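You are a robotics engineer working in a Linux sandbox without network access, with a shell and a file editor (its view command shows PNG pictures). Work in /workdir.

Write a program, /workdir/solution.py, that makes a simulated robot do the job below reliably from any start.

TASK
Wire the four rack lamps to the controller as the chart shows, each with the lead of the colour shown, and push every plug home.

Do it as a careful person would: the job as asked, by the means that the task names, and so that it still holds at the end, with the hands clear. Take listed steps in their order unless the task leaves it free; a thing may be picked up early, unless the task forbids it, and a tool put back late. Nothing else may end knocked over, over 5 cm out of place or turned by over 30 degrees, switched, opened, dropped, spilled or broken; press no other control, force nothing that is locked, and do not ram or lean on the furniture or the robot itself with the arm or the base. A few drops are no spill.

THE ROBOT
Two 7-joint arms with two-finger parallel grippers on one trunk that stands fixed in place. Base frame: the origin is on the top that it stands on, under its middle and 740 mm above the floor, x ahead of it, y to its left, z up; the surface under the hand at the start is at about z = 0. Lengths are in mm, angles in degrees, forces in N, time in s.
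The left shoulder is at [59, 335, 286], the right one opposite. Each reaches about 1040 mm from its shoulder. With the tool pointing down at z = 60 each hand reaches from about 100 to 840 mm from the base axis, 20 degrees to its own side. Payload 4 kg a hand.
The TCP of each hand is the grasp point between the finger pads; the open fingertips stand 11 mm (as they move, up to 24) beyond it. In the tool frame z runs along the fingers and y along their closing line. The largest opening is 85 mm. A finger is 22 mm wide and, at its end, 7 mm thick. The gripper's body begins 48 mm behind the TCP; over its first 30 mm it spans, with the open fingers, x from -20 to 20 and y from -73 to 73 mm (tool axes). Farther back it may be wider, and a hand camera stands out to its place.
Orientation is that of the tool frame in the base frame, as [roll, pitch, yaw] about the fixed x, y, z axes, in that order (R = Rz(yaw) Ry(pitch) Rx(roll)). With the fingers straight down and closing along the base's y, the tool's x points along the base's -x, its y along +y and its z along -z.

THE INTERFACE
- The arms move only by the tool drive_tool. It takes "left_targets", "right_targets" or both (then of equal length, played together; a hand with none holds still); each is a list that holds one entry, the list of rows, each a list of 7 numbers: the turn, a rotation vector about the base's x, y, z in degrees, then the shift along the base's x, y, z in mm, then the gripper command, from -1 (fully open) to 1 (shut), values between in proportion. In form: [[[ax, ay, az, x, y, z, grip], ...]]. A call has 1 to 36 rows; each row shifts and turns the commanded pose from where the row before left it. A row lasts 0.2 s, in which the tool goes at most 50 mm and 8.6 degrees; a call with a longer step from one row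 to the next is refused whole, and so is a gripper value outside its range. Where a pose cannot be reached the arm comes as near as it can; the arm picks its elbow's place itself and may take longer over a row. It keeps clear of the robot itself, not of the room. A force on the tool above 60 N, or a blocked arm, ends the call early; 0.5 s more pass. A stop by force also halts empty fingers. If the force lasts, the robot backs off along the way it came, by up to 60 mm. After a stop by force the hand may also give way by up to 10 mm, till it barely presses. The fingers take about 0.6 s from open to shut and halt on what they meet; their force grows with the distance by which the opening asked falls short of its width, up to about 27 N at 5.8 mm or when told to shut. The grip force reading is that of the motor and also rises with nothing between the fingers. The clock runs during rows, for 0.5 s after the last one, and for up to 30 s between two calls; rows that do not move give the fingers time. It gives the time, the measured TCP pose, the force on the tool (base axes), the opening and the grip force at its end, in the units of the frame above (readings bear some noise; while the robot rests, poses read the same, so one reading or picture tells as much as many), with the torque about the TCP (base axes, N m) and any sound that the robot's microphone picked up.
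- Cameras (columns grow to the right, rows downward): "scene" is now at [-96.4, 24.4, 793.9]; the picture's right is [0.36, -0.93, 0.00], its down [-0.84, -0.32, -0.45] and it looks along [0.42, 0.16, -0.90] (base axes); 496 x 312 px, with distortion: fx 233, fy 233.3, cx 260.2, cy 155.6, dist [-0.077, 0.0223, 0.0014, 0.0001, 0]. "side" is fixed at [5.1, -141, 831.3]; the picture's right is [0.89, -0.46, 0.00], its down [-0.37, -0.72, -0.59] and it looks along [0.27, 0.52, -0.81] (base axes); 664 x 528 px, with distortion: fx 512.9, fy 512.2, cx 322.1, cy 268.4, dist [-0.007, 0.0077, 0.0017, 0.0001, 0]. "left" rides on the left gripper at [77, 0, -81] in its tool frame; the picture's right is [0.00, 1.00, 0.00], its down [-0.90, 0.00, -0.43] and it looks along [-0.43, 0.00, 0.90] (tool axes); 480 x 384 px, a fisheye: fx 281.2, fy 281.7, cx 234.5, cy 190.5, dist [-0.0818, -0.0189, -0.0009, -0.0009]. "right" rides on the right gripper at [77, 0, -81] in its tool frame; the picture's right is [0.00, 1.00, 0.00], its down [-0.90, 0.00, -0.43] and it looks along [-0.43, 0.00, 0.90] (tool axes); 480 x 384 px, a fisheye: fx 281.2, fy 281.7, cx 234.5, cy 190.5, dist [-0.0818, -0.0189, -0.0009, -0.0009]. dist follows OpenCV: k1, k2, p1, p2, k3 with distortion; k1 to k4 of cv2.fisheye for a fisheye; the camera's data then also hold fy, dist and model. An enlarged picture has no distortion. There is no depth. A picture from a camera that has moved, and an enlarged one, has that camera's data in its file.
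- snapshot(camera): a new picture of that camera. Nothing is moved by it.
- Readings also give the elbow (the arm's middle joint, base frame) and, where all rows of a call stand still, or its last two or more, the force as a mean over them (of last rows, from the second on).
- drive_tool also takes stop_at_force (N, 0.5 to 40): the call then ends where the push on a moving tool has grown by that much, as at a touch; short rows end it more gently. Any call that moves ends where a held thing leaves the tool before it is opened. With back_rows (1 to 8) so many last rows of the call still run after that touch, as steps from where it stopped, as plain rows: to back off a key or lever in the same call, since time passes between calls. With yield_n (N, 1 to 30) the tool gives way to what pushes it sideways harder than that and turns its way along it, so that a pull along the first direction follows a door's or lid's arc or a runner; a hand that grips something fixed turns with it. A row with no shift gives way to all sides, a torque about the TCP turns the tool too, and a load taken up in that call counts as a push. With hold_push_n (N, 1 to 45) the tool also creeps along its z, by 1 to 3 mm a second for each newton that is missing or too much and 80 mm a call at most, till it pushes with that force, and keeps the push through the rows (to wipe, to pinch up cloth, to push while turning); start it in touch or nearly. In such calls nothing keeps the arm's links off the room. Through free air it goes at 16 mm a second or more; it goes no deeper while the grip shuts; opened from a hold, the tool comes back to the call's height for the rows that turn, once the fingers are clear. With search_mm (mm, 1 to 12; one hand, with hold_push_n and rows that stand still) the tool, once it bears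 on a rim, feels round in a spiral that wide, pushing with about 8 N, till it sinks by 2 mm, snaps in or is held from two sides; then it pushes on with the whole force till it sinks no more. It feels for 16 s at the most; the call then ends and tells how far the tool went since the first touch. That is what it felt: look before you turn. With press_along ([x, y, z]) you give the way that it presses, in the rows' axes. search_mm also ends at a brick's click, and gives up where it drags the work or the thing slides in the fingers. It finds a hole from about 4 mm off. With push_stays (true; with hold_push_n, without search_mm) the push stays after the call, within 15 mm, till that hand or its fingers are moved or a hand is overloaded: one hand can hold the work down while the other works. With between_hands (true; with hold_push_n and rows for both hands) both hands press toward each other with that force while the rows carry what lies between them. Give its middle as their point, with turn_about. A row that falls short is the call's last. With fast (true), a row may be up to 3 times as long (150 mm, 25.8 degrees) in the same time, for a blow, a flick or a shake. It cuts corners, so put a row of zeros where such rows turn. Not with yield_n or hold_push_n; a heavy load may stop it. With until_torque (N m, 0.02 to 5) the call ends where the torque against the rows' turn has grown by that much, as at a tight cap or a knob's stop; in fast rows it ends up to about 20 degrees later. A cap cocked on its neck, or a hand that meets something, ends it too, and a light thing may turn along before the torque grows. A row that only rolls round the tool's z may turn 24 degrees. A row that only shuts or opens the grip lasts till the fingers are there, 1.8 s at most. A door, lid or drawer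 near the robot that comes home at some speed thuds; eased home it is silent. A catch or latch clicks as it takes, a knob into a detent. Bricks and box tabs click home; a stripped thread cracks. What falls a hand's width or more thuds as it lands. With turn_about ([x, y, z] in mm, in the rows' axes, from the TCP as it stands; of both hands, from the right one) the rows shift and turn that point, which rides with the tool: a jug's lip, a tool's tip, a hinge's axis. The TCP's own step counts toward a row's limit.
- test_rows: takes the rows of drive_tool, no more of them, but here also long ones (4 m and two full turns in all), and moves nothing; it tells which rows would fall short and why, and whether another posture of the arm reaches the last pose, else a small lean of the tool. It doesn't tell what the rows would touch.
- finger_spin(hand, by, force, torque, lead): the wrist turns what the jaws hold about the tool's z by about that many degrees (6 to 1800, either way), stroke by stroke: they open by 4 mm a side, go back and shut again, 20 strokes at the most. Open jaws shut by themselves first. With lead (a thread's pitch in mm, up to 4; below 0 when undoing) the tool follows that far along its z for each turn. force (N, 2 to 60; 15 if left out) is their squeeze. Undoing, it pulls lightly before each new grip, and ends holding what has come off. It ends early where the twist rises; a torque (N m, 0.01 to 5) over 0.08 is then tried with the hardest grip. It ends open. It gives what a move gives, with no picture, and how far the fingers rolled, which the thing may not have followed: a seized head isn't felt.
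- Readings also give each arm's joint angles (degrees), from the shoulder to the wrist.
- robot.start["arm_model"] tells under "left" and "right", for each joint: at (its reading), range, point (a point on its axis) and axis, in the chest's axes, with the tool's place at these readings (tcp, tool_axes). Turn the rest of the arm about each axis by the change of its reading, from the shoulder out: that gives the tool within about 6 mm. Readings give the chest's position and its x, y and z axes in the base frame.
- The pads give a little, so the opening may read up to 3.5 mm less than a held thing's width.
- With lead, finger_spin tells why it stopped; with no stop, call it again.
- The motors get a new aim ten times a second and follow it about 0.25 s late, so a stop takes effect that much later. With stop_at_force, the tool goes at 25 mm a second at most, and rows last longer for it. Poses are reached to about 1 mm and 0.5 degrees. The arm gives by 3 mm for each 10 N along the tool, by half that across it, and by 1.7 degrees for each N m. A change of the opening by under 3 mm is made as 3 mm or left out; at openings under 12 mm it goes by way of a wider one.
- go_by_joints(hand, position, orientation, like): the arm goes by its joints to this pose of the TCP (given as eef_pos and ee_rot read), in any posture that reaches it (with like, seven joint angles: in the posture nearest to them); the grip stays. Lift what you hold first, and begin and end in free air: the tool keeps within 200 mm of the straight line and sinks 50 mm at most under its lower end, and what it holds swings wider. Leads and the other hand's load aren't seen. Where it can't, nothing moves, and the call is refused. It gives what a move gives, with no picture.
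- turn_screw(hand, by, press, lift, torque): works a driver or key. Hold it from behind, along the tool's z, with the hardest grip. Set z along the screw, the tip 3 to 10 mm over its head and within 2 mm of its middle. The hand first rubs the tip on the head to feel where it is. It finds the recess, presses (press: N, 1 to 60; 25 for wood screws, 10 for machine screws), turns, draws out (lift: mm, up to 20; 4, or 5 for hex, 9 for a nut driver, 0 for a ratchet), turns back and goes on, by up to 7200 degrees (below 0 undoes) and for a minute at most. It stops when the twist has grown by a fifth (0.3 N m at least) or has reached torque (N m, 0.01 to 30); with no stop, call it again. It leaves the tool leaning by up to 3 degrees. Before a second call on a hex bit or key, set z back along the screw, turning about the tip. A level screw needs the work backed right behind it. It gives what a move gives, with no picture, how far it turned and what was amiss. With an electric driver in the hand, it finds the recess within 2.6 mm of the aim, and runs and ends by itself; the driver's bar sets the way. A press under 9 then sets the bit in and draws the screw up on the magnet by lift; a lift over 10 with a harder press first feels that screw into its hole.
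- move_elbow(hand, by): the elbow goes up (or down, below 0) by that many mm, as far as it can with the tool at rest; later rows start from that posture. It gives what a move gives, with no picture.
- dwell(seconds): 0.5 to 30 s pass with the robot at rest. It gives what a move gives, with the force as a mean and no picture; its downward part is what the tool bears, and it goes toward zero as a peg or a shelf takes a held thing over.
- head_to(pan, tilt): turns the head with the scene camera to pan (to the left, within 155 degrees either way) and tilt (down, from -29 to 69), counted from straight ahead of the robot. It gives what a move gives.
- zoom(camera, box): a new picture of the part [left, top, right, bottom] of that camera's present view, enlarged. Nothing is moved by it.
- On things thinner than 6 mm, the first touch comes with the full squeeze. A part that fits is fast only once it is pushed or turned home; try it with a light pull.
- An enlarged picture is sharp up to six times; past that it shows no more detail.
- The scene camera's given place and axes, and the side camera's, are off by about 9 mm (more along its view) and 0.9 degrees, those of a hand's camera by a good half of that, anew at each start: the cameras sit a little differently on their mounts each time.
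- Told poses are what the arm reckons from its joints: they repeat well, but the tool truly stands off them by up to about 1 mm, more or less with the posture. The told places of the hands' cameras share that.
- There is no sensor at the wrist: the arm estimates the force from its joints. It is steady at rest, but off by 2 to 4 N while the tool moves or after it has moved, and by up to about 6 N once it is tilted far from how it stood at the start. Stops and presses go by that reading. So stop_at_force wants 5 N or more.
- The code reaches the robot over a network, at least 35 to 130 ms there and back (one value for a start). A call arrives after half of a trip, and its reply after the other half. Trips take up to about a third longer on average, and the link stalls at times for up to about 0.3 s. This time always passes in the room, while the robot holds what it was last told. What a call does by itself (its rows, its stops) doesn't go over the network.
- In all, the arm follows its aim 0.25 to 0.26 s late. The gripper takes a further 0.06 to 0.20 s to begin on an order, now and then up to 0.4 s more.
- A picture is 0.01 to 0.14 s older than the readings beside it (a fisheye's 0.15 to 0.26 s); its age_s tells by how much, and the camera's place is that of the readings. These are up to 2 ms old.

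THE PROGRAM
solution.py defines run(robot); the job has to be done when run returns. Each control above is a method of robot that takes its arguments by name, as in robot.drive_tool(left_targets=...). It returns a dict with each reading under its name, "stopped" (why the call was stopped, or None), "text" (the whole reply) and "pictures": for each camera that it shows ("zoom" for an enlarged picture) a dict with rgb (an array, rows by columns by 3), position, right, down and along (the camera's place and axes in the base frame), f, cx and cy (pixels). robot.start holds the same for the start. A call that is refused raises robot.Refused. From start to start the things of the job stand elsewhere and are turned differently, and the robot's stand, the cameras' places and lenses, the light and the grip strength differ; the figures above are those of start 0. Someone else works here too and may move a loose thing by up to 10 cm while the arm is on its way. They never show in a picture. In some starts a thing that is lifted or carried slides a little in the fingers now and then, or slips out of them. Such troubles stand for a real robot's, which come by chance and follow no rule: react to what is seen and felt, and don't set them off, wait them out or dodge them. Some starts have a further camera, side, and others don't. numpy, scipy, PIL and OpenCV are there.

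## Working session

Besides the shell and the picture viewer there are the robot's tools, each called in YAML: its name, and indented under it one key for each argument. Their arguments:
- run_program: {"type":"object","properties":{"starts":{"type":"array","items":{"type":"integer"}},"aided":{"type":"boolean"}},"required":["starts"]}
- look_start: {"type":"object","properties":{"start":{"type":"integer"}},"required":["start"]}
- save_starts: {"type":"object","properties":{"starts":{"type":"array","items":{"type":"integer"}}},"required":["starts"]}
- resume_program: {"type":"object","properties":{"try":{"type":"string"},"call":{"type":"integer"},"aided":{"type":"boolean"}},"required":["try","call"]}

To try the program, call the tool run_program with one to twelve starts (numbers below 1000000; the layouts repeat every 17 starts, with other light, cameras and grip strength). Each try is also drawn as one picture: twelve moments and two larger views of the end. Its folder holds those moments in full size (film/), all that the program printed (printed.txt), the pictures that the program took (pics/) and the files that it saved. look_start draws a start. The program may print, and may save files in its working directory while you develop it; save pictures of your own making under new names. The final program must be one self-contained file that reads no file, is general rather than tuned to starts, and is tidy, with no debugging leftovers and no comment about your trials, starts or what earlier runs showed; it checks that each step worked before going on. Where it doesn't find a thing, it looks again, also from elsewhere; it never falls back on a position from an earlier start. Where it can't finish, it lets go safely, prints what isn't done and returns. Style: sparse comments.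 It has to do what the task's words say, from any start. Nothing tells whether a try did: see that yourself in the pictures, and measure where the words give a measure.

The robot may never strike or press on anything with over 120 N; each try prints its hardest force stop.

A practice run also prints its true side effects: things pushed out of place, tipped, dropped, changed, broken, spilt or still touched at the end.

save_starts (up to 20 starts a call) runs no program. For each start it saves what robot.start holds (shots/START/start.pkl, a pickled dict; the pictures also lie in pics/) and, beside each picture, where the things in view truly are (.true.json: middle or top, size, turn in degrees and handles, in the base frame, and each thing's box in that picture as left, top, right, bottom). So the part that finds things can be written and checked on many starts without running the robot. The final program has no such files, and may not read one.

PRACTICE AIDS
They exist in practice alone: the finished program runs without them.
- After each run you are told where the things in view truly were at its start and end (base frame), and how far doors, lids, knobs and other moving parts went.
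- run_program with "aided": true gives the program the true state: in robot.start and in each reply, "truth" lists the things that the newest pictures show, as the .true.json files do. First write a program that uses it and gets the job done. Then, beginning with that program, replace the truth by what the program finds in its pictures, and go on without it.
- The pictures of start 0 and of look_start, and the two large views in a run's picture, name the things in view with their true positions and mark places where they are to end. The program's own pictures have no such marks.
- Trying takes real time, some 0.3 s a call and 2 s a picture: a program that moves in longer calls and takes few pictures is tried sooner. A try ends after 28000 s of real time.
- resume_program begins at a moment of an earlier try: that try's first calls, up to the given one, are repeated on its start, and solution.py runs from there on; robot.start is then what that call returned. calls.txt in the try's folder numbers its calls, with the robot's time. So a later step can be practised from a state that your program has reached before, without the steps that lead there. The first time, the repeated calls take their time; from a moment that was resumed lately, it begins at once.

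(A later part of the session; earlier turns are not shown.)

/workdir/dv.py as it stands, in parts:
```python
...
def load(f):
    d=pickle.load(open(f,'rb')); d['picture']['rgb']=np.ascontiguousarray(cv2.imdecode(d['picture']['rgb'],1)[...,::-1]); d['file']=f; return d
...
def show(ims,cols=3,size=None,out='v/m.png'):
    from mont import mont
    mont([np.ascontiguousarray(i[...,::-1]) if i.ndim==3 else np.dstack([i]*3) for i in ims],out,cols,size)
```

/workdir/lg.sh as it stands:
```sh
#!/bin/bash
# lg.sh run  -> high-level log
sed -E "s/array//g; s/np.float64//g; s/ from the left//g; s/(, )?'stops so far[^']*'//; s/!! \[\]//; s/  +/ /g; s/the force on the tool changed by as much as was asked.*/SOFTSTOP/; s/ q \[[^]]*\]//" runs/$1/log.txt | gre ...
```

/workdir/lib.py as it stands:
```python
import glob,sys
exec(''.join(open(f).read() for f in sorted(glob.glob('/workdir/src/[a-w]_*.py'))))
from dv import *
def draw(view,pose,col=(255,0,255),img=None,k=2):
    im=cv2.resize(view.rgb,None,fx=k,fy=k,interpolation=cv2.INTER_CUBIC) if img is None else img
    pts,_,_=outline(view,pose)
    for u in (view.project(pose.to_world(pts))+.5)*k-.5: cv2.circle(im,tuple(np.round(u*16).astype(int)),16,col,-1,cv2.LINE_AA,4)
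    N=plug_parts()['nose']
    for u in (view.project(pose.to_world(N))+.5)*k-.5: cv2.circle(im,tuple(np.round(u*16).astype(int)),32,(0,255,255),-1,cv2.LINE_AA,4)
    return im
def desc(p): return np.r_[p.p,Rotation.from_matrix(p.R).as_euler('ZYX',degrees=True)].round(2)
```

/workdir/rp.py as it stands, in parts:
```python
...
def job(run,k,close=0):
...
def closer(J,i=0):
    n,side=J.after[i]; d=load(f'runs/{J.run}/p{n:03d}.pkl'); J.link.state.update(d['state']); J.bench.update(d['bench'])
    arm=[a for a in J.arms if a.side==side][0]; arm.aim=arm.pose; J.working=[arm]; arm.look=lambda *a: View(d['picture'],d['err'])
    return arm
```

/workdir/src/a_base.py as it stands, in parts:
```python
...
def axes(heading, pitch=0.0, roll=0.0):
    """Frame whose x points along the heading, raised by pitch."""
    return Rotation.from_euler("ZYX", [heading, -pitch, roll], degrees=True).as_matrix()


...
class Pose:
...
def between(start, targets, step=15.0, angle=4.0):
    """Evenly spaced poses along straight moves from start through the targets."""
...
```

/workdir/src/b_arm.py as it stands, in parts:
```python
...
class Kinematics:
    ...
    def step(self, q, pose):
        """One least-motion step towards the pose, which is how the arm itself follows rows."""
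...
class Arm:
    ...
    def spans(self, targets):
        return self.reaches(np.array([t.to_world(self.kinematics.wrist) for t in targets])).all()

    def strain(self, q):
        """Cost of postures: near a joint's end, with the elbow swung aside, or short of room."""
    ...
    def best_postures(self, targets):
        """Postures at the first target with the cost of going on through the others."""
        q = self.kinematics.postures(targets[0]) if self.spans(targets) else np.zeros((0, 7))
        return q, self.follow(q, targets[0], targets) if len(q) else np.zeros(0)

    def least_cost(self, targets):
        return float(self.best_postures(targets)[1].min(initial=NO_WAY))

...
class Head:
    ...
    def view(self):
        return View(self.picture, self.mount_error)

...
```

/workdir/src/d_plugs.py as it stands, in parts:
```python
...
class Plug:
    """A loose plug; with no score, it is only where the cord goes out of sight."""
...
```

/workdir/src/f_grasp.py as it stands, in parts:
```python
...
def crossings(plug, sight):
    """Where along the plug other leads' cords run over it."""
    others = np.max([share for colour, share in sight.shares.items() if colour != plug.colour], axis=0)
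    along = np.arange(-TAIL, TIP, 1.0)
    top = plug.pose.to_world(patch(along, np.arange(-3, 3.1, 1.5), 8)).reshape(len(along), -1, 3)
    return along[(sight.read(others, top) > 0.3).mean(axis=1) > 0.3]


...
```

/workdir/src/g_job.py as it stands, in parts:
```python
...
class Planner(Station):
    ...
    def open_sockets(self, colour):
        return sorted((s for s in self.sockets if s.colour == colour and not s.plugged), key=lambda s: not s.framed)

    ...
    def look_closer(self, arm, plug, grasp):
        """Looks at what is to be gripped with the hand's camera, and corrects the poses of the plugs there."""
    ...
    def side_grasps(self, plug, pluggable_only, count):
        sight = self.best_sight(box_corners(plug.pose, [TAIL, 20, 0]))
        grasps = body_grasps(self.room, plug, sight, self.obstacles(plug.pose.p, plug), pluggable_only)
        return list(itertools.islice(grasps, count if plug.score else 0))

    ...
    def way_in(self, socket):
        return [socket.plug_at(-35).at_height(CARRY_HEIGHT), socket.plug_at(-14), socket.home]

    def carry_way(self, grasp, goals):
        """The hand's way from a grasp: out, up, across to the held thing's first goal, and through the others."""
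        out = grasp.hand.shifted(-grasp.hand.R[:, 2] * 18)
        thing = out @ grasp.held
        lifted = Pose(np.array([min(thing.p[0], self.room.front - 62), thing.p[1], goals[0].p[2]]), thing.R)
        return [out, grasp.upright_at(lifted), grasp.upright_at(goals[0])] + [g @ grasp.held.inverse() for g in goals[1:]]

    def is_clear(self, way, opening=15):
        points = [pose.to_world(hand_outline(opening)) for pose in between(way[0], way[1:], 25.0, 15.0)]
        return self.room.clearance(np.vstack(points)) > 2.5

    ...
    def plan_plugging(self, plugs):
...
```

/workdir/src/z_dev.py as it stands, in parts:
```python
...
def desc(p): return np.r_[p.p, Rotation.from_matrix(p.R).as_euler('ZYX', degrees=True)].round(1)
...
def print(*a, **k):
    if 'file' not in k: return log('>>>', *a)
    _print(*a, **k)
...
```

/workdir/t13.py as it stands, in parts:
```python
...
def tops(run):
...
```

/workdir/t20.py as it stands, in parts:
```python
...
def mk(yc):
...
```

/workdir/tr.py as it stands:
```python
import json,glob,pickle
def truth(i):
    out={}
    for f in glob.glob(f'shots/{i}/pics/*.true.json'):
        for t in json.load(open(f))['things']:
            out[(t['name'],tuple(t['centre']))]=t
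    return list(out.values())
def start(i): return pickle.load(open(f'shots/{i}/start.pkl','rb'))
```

```bash
cd /workdir && cp -r src old/src_012 && grep -h -o "heard: [^']*" runs/012_start*/log.txt | cut -c1-100 | sed -E 's/[0-9.]+/N/g' | sort | uniq -c; python3 - <<'EOF'
import pickle,glob
d=pickle.load(open(sorted(glob.glob('runs/012_start12/p*.pkl'))[-1],'rb'))
print({k:(v if len(str(v))<60 else '...') for k,v in d['state'].items()})
EOF
./lg.sh 012_start12 200 | sed -n 1,200p | grep -E "PLAN|LEAD|>>>" | sed -n 18,50p
```

```text
      8 heard: pop
     37 heard: snap
      2 heard: thud
{'stopped': None, 'clock': 957.1, 'left_eef_pos': [391.4, 335.5, 104.9], 'left_ee_rot': [-180.0, 8.1, 179.8], 'left_force': [-0.5, -0.8, -0.1], 'left_wrist_torque': [0.23, -0.11, -0.04], 'left_finger_gap': 30.8, 'left_finger_force': 0.1, 'left_joint angles': [-38.8, 26.9, -49.0, 130.8, 45.1, 30.0, 135.2], 'left_elbow': [200.0, 453.1, 663.0], 'right_eef_pos': [459.6, -429.7, 392.5], 'right_ee_rot': [-179.9, 0.4, -119.9], 'right_force': [-1.5, 0.8, -1.6], 'right_wrist_torque': [0.0, -0.07, -0.17], 'right_finger_gap': 30.8, 'right_finger_force': 0.0, 'right_joint angles': [-59.3, 33.2, -84.8, 74.0, -146.5, -100.2, 42.5], 'right_elbow': [165.9, -529.0, 640.8], 'chest position': [-0.2, 0.1, 285.8], 'chest axes': [[1.0, 0.0, 0.0], [0.0, 1.0, 0.0], [0.0, 0.0, 1.0]], 'head pan, tilt': [0.4, 58.0], 'arm_model': '...', 'left_mean force': [-0.41, -0.79, -0.79], 'right_mean force': [-1.46, 0.7, -1.53], "right joints allow a turn about the tool's z of": [240.0, -150.0], "left joints allow a turn about the tool's z of": [70.0, -360.0], '1.30 times; it has an f, cx and cy of its own': '', '1.17 times; it has an f, cx and cy of its own': '', '1.61 times; it has an f, cx and cy of its own': '', '1.14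 times; it has an f, cx and cy of its own': '', '2.91 times; it has an f, cx and cy of its own': '', '3.89 times; it has an f, cx and cy of its own': '', '3.90 times; it has an f, cx and cy of its own': '', '1.72 times; it has an f, cx and cy of its own': '', '1.29 times; it has an f, cx and cy of its own': '', '1.76 times; it has an f, cx and cy of its own': '', '1.23 times; it has an f, cx and cy of its own': '', '1.40 times; it has an f, cx and cy of its own': '', '3.04 times; it has an f, cx and cy of its own': '', '4.13 times; it has an f, cx and cy of its own': '', 'taken': '', '2.18 times; it has an f, cx and cy of its own': '', '2.20 times; it has an f, cx and cy of its own': '', '3.19 times; it has an f, cx and cy of its own': '', '3.48 times; it has an f, cx and cy of its own': '', '3.51 times; it has an f, cx and cy of its own': '', '3.00 times; it has an f, cx and cy of its own': '', '3.03 times; it has an f, cx and cy of its own': '', '2.43 times; it has an f, cx and cy of its own': '', '3.08 times; it has an f, cx and cy of its own': '', 'heard': 'snap', '3.55 times; it has an f, cx and cy of its own': '', '2.39 times; it has an f, cx and cy of its own': '', '2.87 times; it has an f, cx and cy of its own': '', '3.40 times; it has an f, cx and cy of its own': '', '2.27 times; it has an f, cx and cy of its own': '', '2.38 times; it has an f, cx and cy of its own': '', '2.88 times; it has an f, cx and cy of its own': '', '2.31 times; it has an f, cx and cy of its own': '', '2.92 times; it has an f, cx and cy of its own': '', '3.42 times; it has an f, cx and cy of its own': '', '2.30 times; it has an f, cx and cy of its own': '', '2.95 times; it has an f, cx and cy of its own': '', '2.33 times; it has an f, cx and cy of its own': '', '2.81 times; it has an f, cx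 and cy of its own': '', '3.28 times; it has an f, cx and cy of its own': '', '2.44 times; it has an f, cx and cy of its own': '', 'stops so far': '2, the hardest at 60 N', 'stopped in row 11 (right hand)': '...', '2.47 times; it has an f, cx and cy of its own': '', '3.50 times; it has an f, cx and cy of its own': '', '2.46 times; it has an f, cx and cy of its own': '', '2.42 times; it has an f, cx and cy of its own': '', 'stopped in row 1 (right hand)': '...', '2.21 times; it has an f, cx and cy of its own': '', '2.25 times; it has an f, cx and cy of its own': '', '3.43 times; it has an f, cx and cy of its own': '', '3.53 times; it has an f, cx and cy of its own': '', '3.52 times; it has an f, cx and cy of its own': '', '3.54 times; it has an f, cx and cy of its own': '', '3.39 times; it has an f, cx and cy of its own': '', '2.74 times; it has an f, cx and cy of its own': '', '3.37 times; it has an f, cx and cy of its own': '', '3.56 times; it has an f, cx and cy of its own': ''}
PLAN red move left cost 5.7 3.3 behind 38.0 held [ 0. 0. 18.] open 20 [ 328. -55. 24. -178. 0. -180.] [326. -5. 2.]
LEAD red 2
PLAN red lamp 2 left cost 2.0 0.0 behind 0.0 held [-5. 0. 22.] open 31 [ 338. -16. 28. -172. 12. -180.] 
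LEAD blue 2
PLAN blue move left cost 12.8 5.5 behind 38.0 held [ 0. 0. 20.] open 20 [ 389. -123. 26. -116. 0. -171.] [262. -85. 64.]
PLAN blue port 3 left cost 27.3 21.7 behind 0.0 held [-12. 0. 31.] open 20 [ 390. -103. 30. -110. 21. -165.] 
PLAN blue port 3 left cost 26.2 22.2 behind 0.0 held [-12. 0. 30.] open 20 [ 390. -103. 30. -109. 21. -165.] 
>>> Trying again: the fingers met something on their way down.
LEAD blue 3
PLAN blue move left cost 12.9 5.5 behind 38.0 held [ 0. 0. 20.] open 20 [ 389. -123. 26. -116. 0. -171.] [262. -85. 64.]
PLAN blue move left cost 8.4 5.5 behind 38.0 held [ 0. -0. 20.] open 20 [ 386. -118. 26. -116. 0. -171.] [262. -85. 64.]
LEAD blue 4
PLAN blue port 3 left cost 1.6 0.0 behind 0.0 held [-5. 0. 22.] open 31 [ 362. -113. 28. -128. 12. -180.] 
LEAD blue 1
PLAN blue move left cost 1.2 0.0 behind 0.0 held [-5. 0. 22.] open 31 [232. 56. 28. -82. 12. 180.] [278. 27. 98.]
LEAD blue 2
PLAN blue lamp 1 left cost 4.1 1.2 behind 0.0 held [-5. 0. 20.] open 31 [281. 29. 29. -79. -8. 173.] 
PLAN blue lamp 1 left cost 2.5 1.2 behind 0.0 held [-5. 0. 21.] open 31 [281. 29. 29. -79. -7. 173.] 
LEAD yellow 1
PLAN yellow move right cost 24.4 13.9 behind 62.0 held [ 0. 0. 21.] open 20 [221. 193. 24. 100. 0. 180.] [262. 11. -80.]
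PLAN yellow move right cost 17.4 11.6 behind 50.0 held [ 0. 0. 20.] open 20 [220. 180. 24. 108. 0. 180.] [262. 11. -72.]
LEAD yellow 2
PLAN yellow port 2 right cost 3.9 2.0 behind 0.0 held [-5. 0. 20.] open 31 [281. 36. 31. 119. 5. 180.] 
LEAD yellow 1
PLAN yellow move right cost 4.9 2.7 behind 0.0 held [-5. 0. 24.] open 31 [292. 124. 32. 57. 20. 180.] [ 230. 43. -123.]
LEAD yellow 2
PLAN yellow move right cost 1.8 0.3 behind 0.0 held [-9. 0. 20.] open 31 [240. 18. 28. 54. 5. 180.] [ 198. -37. -126.]
LEAD yellow 3
PLAN yellow move right cost 4.6 3.1 behind 0.0 held [-9. 0. 25.] open 31 [216. -39. 31. 52. 11. 180.] [ 230. -101. -128.]
>>> Trying again: the lead slipped out of the fingers.
LEAD yellow 4
PLAN yellow move right cost 9.3 2.5 behind 0.0 held [17. 0. 17.] open 31 [227. -78. 28. 68. 12. 180.] [ 150. -53. -112.]
PLAN yellow move right cost 5.3 0.8 behind 0.0 held [-9. 0. 24.] open 31 [234. -51. 31. 65. 9. 180.] [ 182. -117. -115.]
```

```bash
cd /workdir && cat > t21.py <<'EOF'
from t20 import *
J=mk(5); so=J.sockets[6]; J.open_sockets=lambda c:[so]
for x,y,h in ((240,18,-126),(216,-39,-128),(292,124,-123),(240,18,-100),(240,18,-150)):
    p=Plug('yellow',Pose(np.array([x,y,7.]),axes(h)),1.); J.plugs=[p]
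    g=J.side_grasps(p,True,20)[0]; way=g.approach+J.carry_way(g,J.way_in(so))
    for a in J.arms:
        q,c=a.best_postures(way); print(x,y,h,a.side,a.spans(way),J.is_clear(way[3:]),len(q),np.sort(c)[:3])
    r=J.plan_plugging([p]); print('  ->',r and (r[1].arm.side,r[1].cost))
a=J.arms[1]; p=Plug('yellow',Pose(np.array([240,18,7.]),axes(-126)),1.); g=J.side_grasps(p,True,20)[0]; way=g.approach+J.carry_way(g,J.way_in(so))
q,c=a.best_postures(way)
for k in list(np.argsort(c)[:1])+list(np.flatnonzero(np.abs(q[:,4])>100)[:2]):
  qq=q[[k]]
  for i,pose in enumerate(between(way[0],way[1:],25.,6.)):
    for _ in range(3): qq,m=a.kinematics.step(qq,pose)
    if i%5==0: print('   ',desc(pose).round(),qq[0].round(),a.strain(qq).round(1))
  print('end',qq[0].round())
EOF
python3 t21.py
```

```text
240 18 -126 left True True 109 [2.17 2.79 2.85]
240 18 -126 right True True 100 [2.86 2.99 3.03]
  -> ('right', np.float64(6.2797743475826735))
216 -39 -128 left True True 105 [2.13 2.82 2.85]
216 -39 -128 right True True 100 [2.26 2.94 3.09]
  -> ('right', np.float64(6.262082835303856))
292 124 -123 left True True 106 [2.21 2.32 4.51]
292 124 -123 right True True 100 [2.9  3.07 3.08]
  -> ('right', np.float64(6.27049062036546))
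240 18 -100 left True True 106 [2.39 3.08 3.15]
240 18 -100 right True True 99 [2.83 3.29 3.49]
  -> ('right', np.float64(6.1650177557781145))
240 18 -150 left True True 109 [2.58 2.98 3.03]
240 18 -150 right True True 103 [3.06 3.12 3.34]
  -> ('right', np.float64(6.429232242230148))
    [249.  31.  75.  54.  12. 180.] [ 71.  39.  15. 100. -13.  54.   4.] [1.1]
    [247.  27.  62.  54.   8. 180.] [ 71.  38.  15. 106. -13.  46.   5.] [1.2]
    [260.  -6.  97.  71.   0. 180.] [ 66.  27.  11. 116.  -9.  37.  22.] [0.]
    [285. -57.  97. 100.   0. 180.] [ 53.  25.   3. 121.  -2.  34.  52.] [0.]
    [ 310. -108.   97.  128.    0.  180.] [ 38.  23.  -5. 124.   4.  32.  83.] [0.]
    [ 334. -159.   97.  157.    0.  180.] [ 21.  23. -13. 126.  10.  32. 115.] [0.]
    [ 360. -200.   86.  180.    4.  180.] [ 13.  24. -16. 129.  19.  25. 136.] [0.1]
end [ 23.  27.  -2. 132.  31.  12. 125.]
    [249.  31.  75.  54.  12. 180.] [  96.   52.   60.  101.  136.  -69. -146.] [1051.3]
    [247.  27.  62.  54.   8. 180.] [  98.   51.   59.  107.  132.  -62. -143.] [1056.6]
    [260.  -6.  97.  71.   0. 180.] [  99.   39.   60.  117.  135.  -50. -122.] [1030.7]
    [285. -57.  97. 100.   0. 180.] [ 88.  33.  53. 122. 141. -44. -90.] [1010.3]
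    [ 310. -108.   97.  128.    0.  180.] [ 75.  28.  45. 126. 148. -38. -59.] [0.8]
    [ 334. -159.   97.  157.    0.  180.] [ 60.  25.  37. 127. 154. -35. -27.] [0.2]
    [ 360. -200.   86.  180.    4.  180.] [ 47.  24.  29. 131. 157. -26.  -0.] [0.4]
end [ 42.  28.  23. 133. 152. -12.   4.]
    [249.  31.  75.  54.  12. 180.] [  78.   41.   26.  101.  159.  -56. -168.] [1011.1]
    [247.  27.  62.  54.   8. 180.] [  79.   39.   26.  106.  158.  -48. -167.] [1010.3]
    [260.  -6.  97.  71.   0. 180.] [  75.   28.   23.  117.  163.  -38. -150.] [2.1]
    [285. -57.  97. 100.   0. 180.] [  62.   25.   15.  121.  169.  -35. -119.] [4.2]
    [ 310. -108.   97.  128.    0.  180.] [ 47.  23.   7. 125. 175. -32. -88.] [1008.]
    [ 334. -159.   97.  157.    0.  180.] [ 31.  22.  -1. 126. 181. -31. -55.] [1012.8]
    [ 360. -200.   86.  180.    4.  180.] [ 21.  23.  -5. 130. 189. -24. -33.] [1021.1]
end [ 29.  27.   5. 132. 196. -11. -41.]
```

```bash
cd /workdir && cat > t22.py <<'EOF'
from rp import *
T,yc=t13.tops('012_start12')
print([(k,t[1]) for k,t in enumerate(T)])
k=[k for k,t in enumerate(T) if t[1].startswith('yellow')][3]
J=job('012_start12',k); print([(str(s),s.colour,s.plugged,s.pose.p) for s in J.sockets])
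p=[p for p in J.plugs if p.colour=='yellow'][0]; so=J.open_sockets('yellow')[0]
for g in J.side_grasps(p,True,20)[:6]:
    way=g.approach+J.carry_way(g,J.way_in(so))
    for a in J.arms: print(g.cost,a.side,a.spans(way),J.is_clear(way[3:]),a.least_cost(way))
print(J.plan_plugging([p]))
EOF
python3 t22.py
```

```text
[(0, 'green 1'), (1, 'green 1'), (2, 'green 2'), (3, 'blue 1'), (4, 'red 1'), (5, 'red 1'), (6, 'red 2'), (7, 'blue 2'), (8, 'blue 3'), (9, 'blue 4'), (10, 'blue 1'), (11, 'blue 2'), (12, 'yellow 1'), (13, 'yellow 2'), (14, 'yellow 1'), (15, 'yellow 2'), (16, 'yellow 3'), (17, 'yellow 4'), (18, 'yellow 5'), (19, 'yellow 6'), (20, 'blue 1')]
PLUGS [('y', 243, 22, -136, 0.94)]
[('lamp 1 from the left', 'blue', True, array([421.6, 334.9,  44.9])), ('lamp 2 from the left', 'red', True, array([420.7, 210. ,  44.9])), ('port 1 from the left', 'red', True, array([421.2,  76.9,  44.9])), ('port 2 from the left', 'yellow', True, array([421.2,  28.9,  44.9])), ('port 3 from the left', 'blue', True, array([421.2, -19.1,  44.9])), ('port 4 from the left', 'green', True, array([421.2, -67.1,  44.9])), ('lamp 3 from the left', 'yellow', False, array([ 421.4, -200.1,   44.9])), ('lamp 4 from the left', 'green', True, array([ 421.1, -324.9,   44.9]))]
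0.0 left True True 2.3614930182342473
0.0 right True True 2.7745060611207712
0.75 left True True 2.1285144000071696
0.75 right True True 1.100973219616473
1.0521094800456428 left True True 2.4211864646436196
1.0521094800456428 right True True 2.3869344008728155
1.0521094800456428 left True True 2.31901881829602
1.0521094800456428 right True True 2.9589567310252236
1.3637223504416458 left True True 2.2165849049082946
1.3637223504416458 right True True 1.1201637851120658
1.3637223504416458 left True True 2.5116773518510582
1.3637223504416458 right True True 1.2617468627016744
(Plug(colour='yellow', pose=Pose(p=array([243.42,  21.75,   7.  ]), R=array([[-0.72,  0.69,  0.  ],
       [-0.69, -0.72,  0.  ],
       [ 0.  ,  0.  ,  1.  ]])), score=0.9437962174415588), Plan(cost=np.float64(6.350973219616473), arm=<lib.Arm object at 0x7fbf28e68b90>, grasp=Grasp(hand=Pose(p=array([248.51,  26.66,  26.72]), R=array([[ 0.72,  0.69, -0.08],
       [ 0.69, -0.72, -0.07],
       [-0.1 ,  0.  , -0.99]])), held=Pose(p=array([-4.97,  0.  , 20.35]), R=array([[-0.99,  0.  , -0.1 ],
       [ 0.  ,  1.  ,  0.  ],
       [ 0.1 ,  0.  , -0.99]])), width=np.float64(15.0), opening=31, cost=np.float64(0.75), behind=0.0, pluggable=True), goals=[Pose(p=array([ 359.4, -200.1,   75. ]), R=array([[1., 0., 0.],
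       [0., 1., 0.],
       [0., 0., 1.]])), Pose(p=array([ 380.4, -200.1,   44.9]), R=array([[1., 0., 0.],
       [0., 1., 0.],
       [0., 0., 1.]])), Pose(p=array([ 407.4, -200.1,   44.9]), R=array([[1., 0., 0.],
       [0., 1., 0.],
       [0., 0., 1.]]))], socket=Socket(box=Box(name='lamp 3 from the left', pose=Pose(p=array([ 421.4, -200.1,   44.9]), R=array([[1., 0., 0.],
       [0., 1., 0.],
       [0., 0., 1.]])), count=1, measured=False), index=0, colour='yellow', number=None, plugged=False)))
```

```bash
cd /workdir && cat > t22.py <<'EOF'
from rp import *
ims=[]
for k in (14,15,16,17):
    J=job('012_start12',k); p=[p for p in J.plugs if p.colour=='yellow'][0]
    g=J.side_grasps(p,True,20)[0]; arm=closer(J); J.look_closer(arm,p,g); s=J.sights[-1]
    print(crossings(p,s), [round(g.cost,1) for g in J.side_grasps(p,True,5)])
    ims+=[s.view.rgb,(np.dstack([s.shares[c] for c in ('red','green','blue')])*255).astype(np.uint8)]
show(ims,4)
EOF
python3 t22.py
```

```text
PLUGS [('y', 289, 114, -120, 0.84)]
  locate yellow [ 284.37  113.5    10.49 -123.29   -8.38   -1.94] 0.84 0.65
[24. 25. 26.] []
PLUGS [('y', 243, 22, -136, 0.94)]
  locate yellow [ 233.92    9.      8.66 -126.5     7.04   -1.72] 0.73 1.0
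[16. 17. 18. 19. 20. 21. 22.] []
PLUGS [('y', 210, -44, -136, 0.93)]
  locate yellow [ 207.92  -49.34    7.83 -128.44    0.95   -0.15] 0.84 0.87
[4. 5. 6. 7. 8. 9.] []
PLUGS [('y', 231, -66, -112, 0.78)]Traceback (most recent call last):
  File "/workdir/t22.py", line 5, in <module>
    g=J.side_grasps(p,True,20)[0]; arm=closer(J); J.look_closer(arm,p,g); s=J.sights[-1]
      ~~~~~~~~~~~~~~~~~~~~~~~~^^^
IndexError: list index out of range
```

View /workdir/v/m.png

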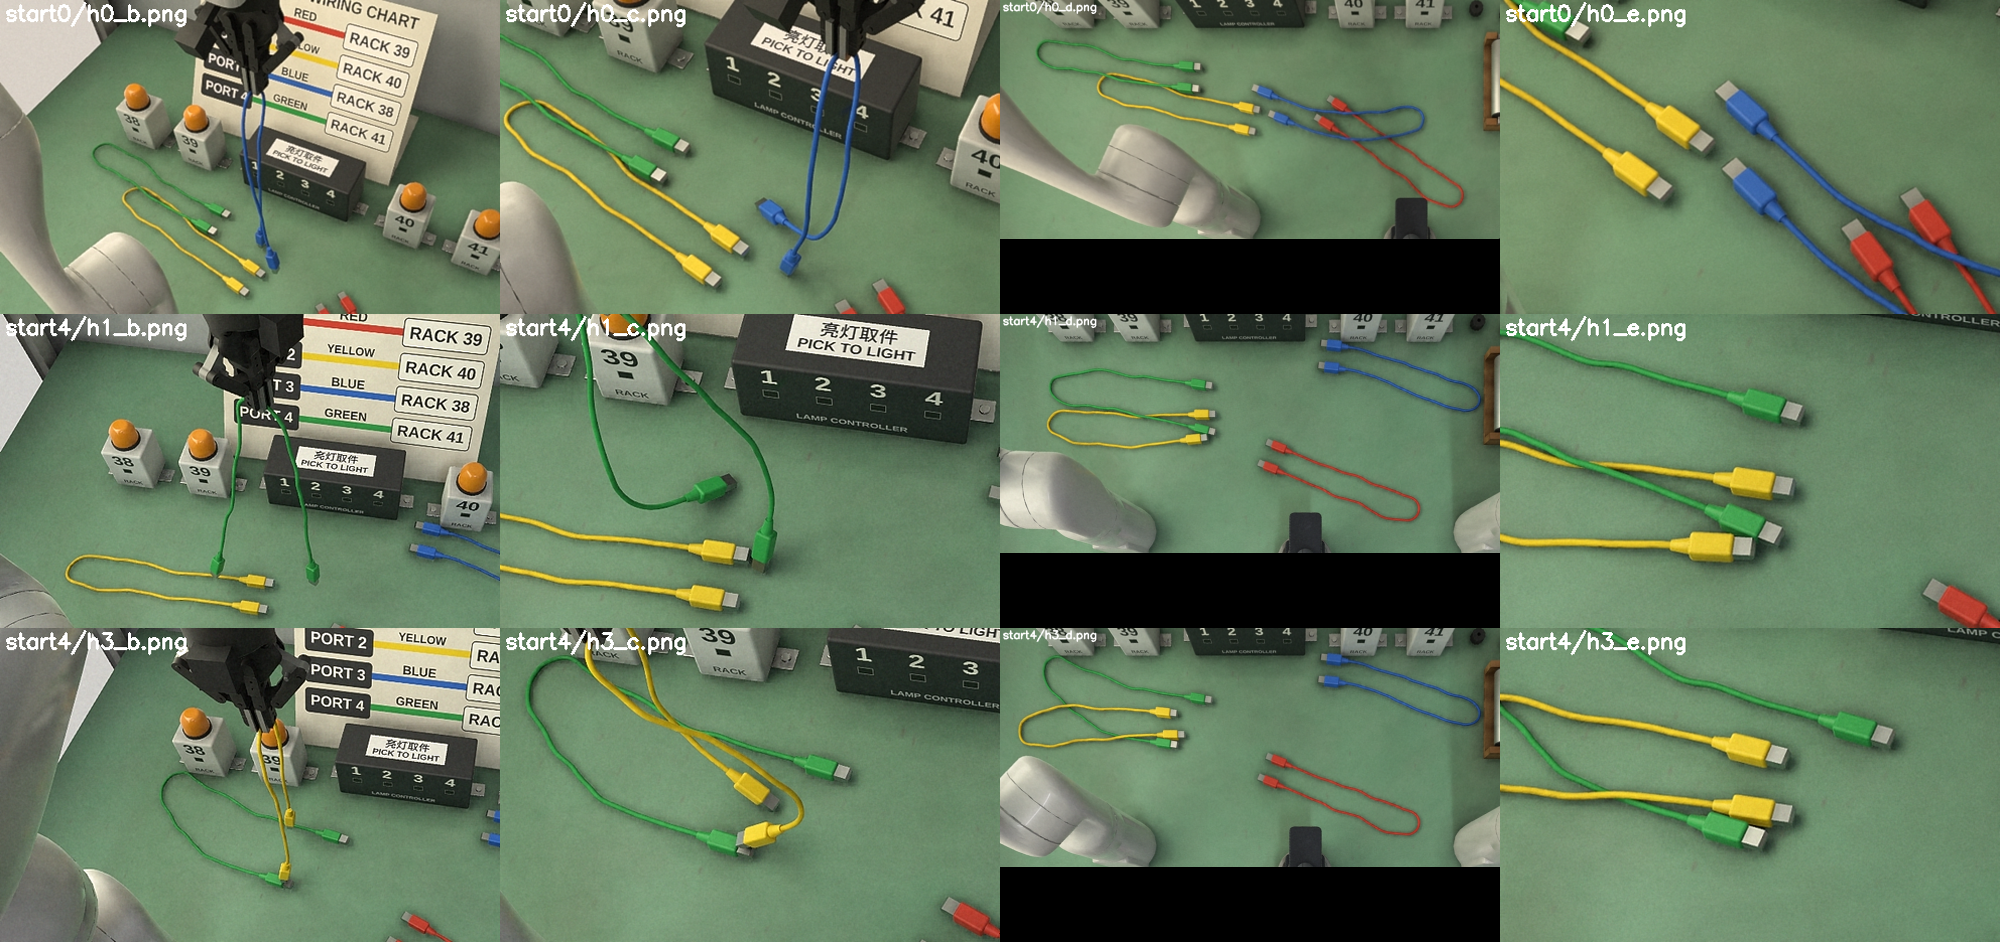

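```bash
cd /workdir && sed -i 's/(14,15,16,17)/(14,15,16)/' t22.py && python3 t22.py >/dev/null
```

```text
(no output)
```

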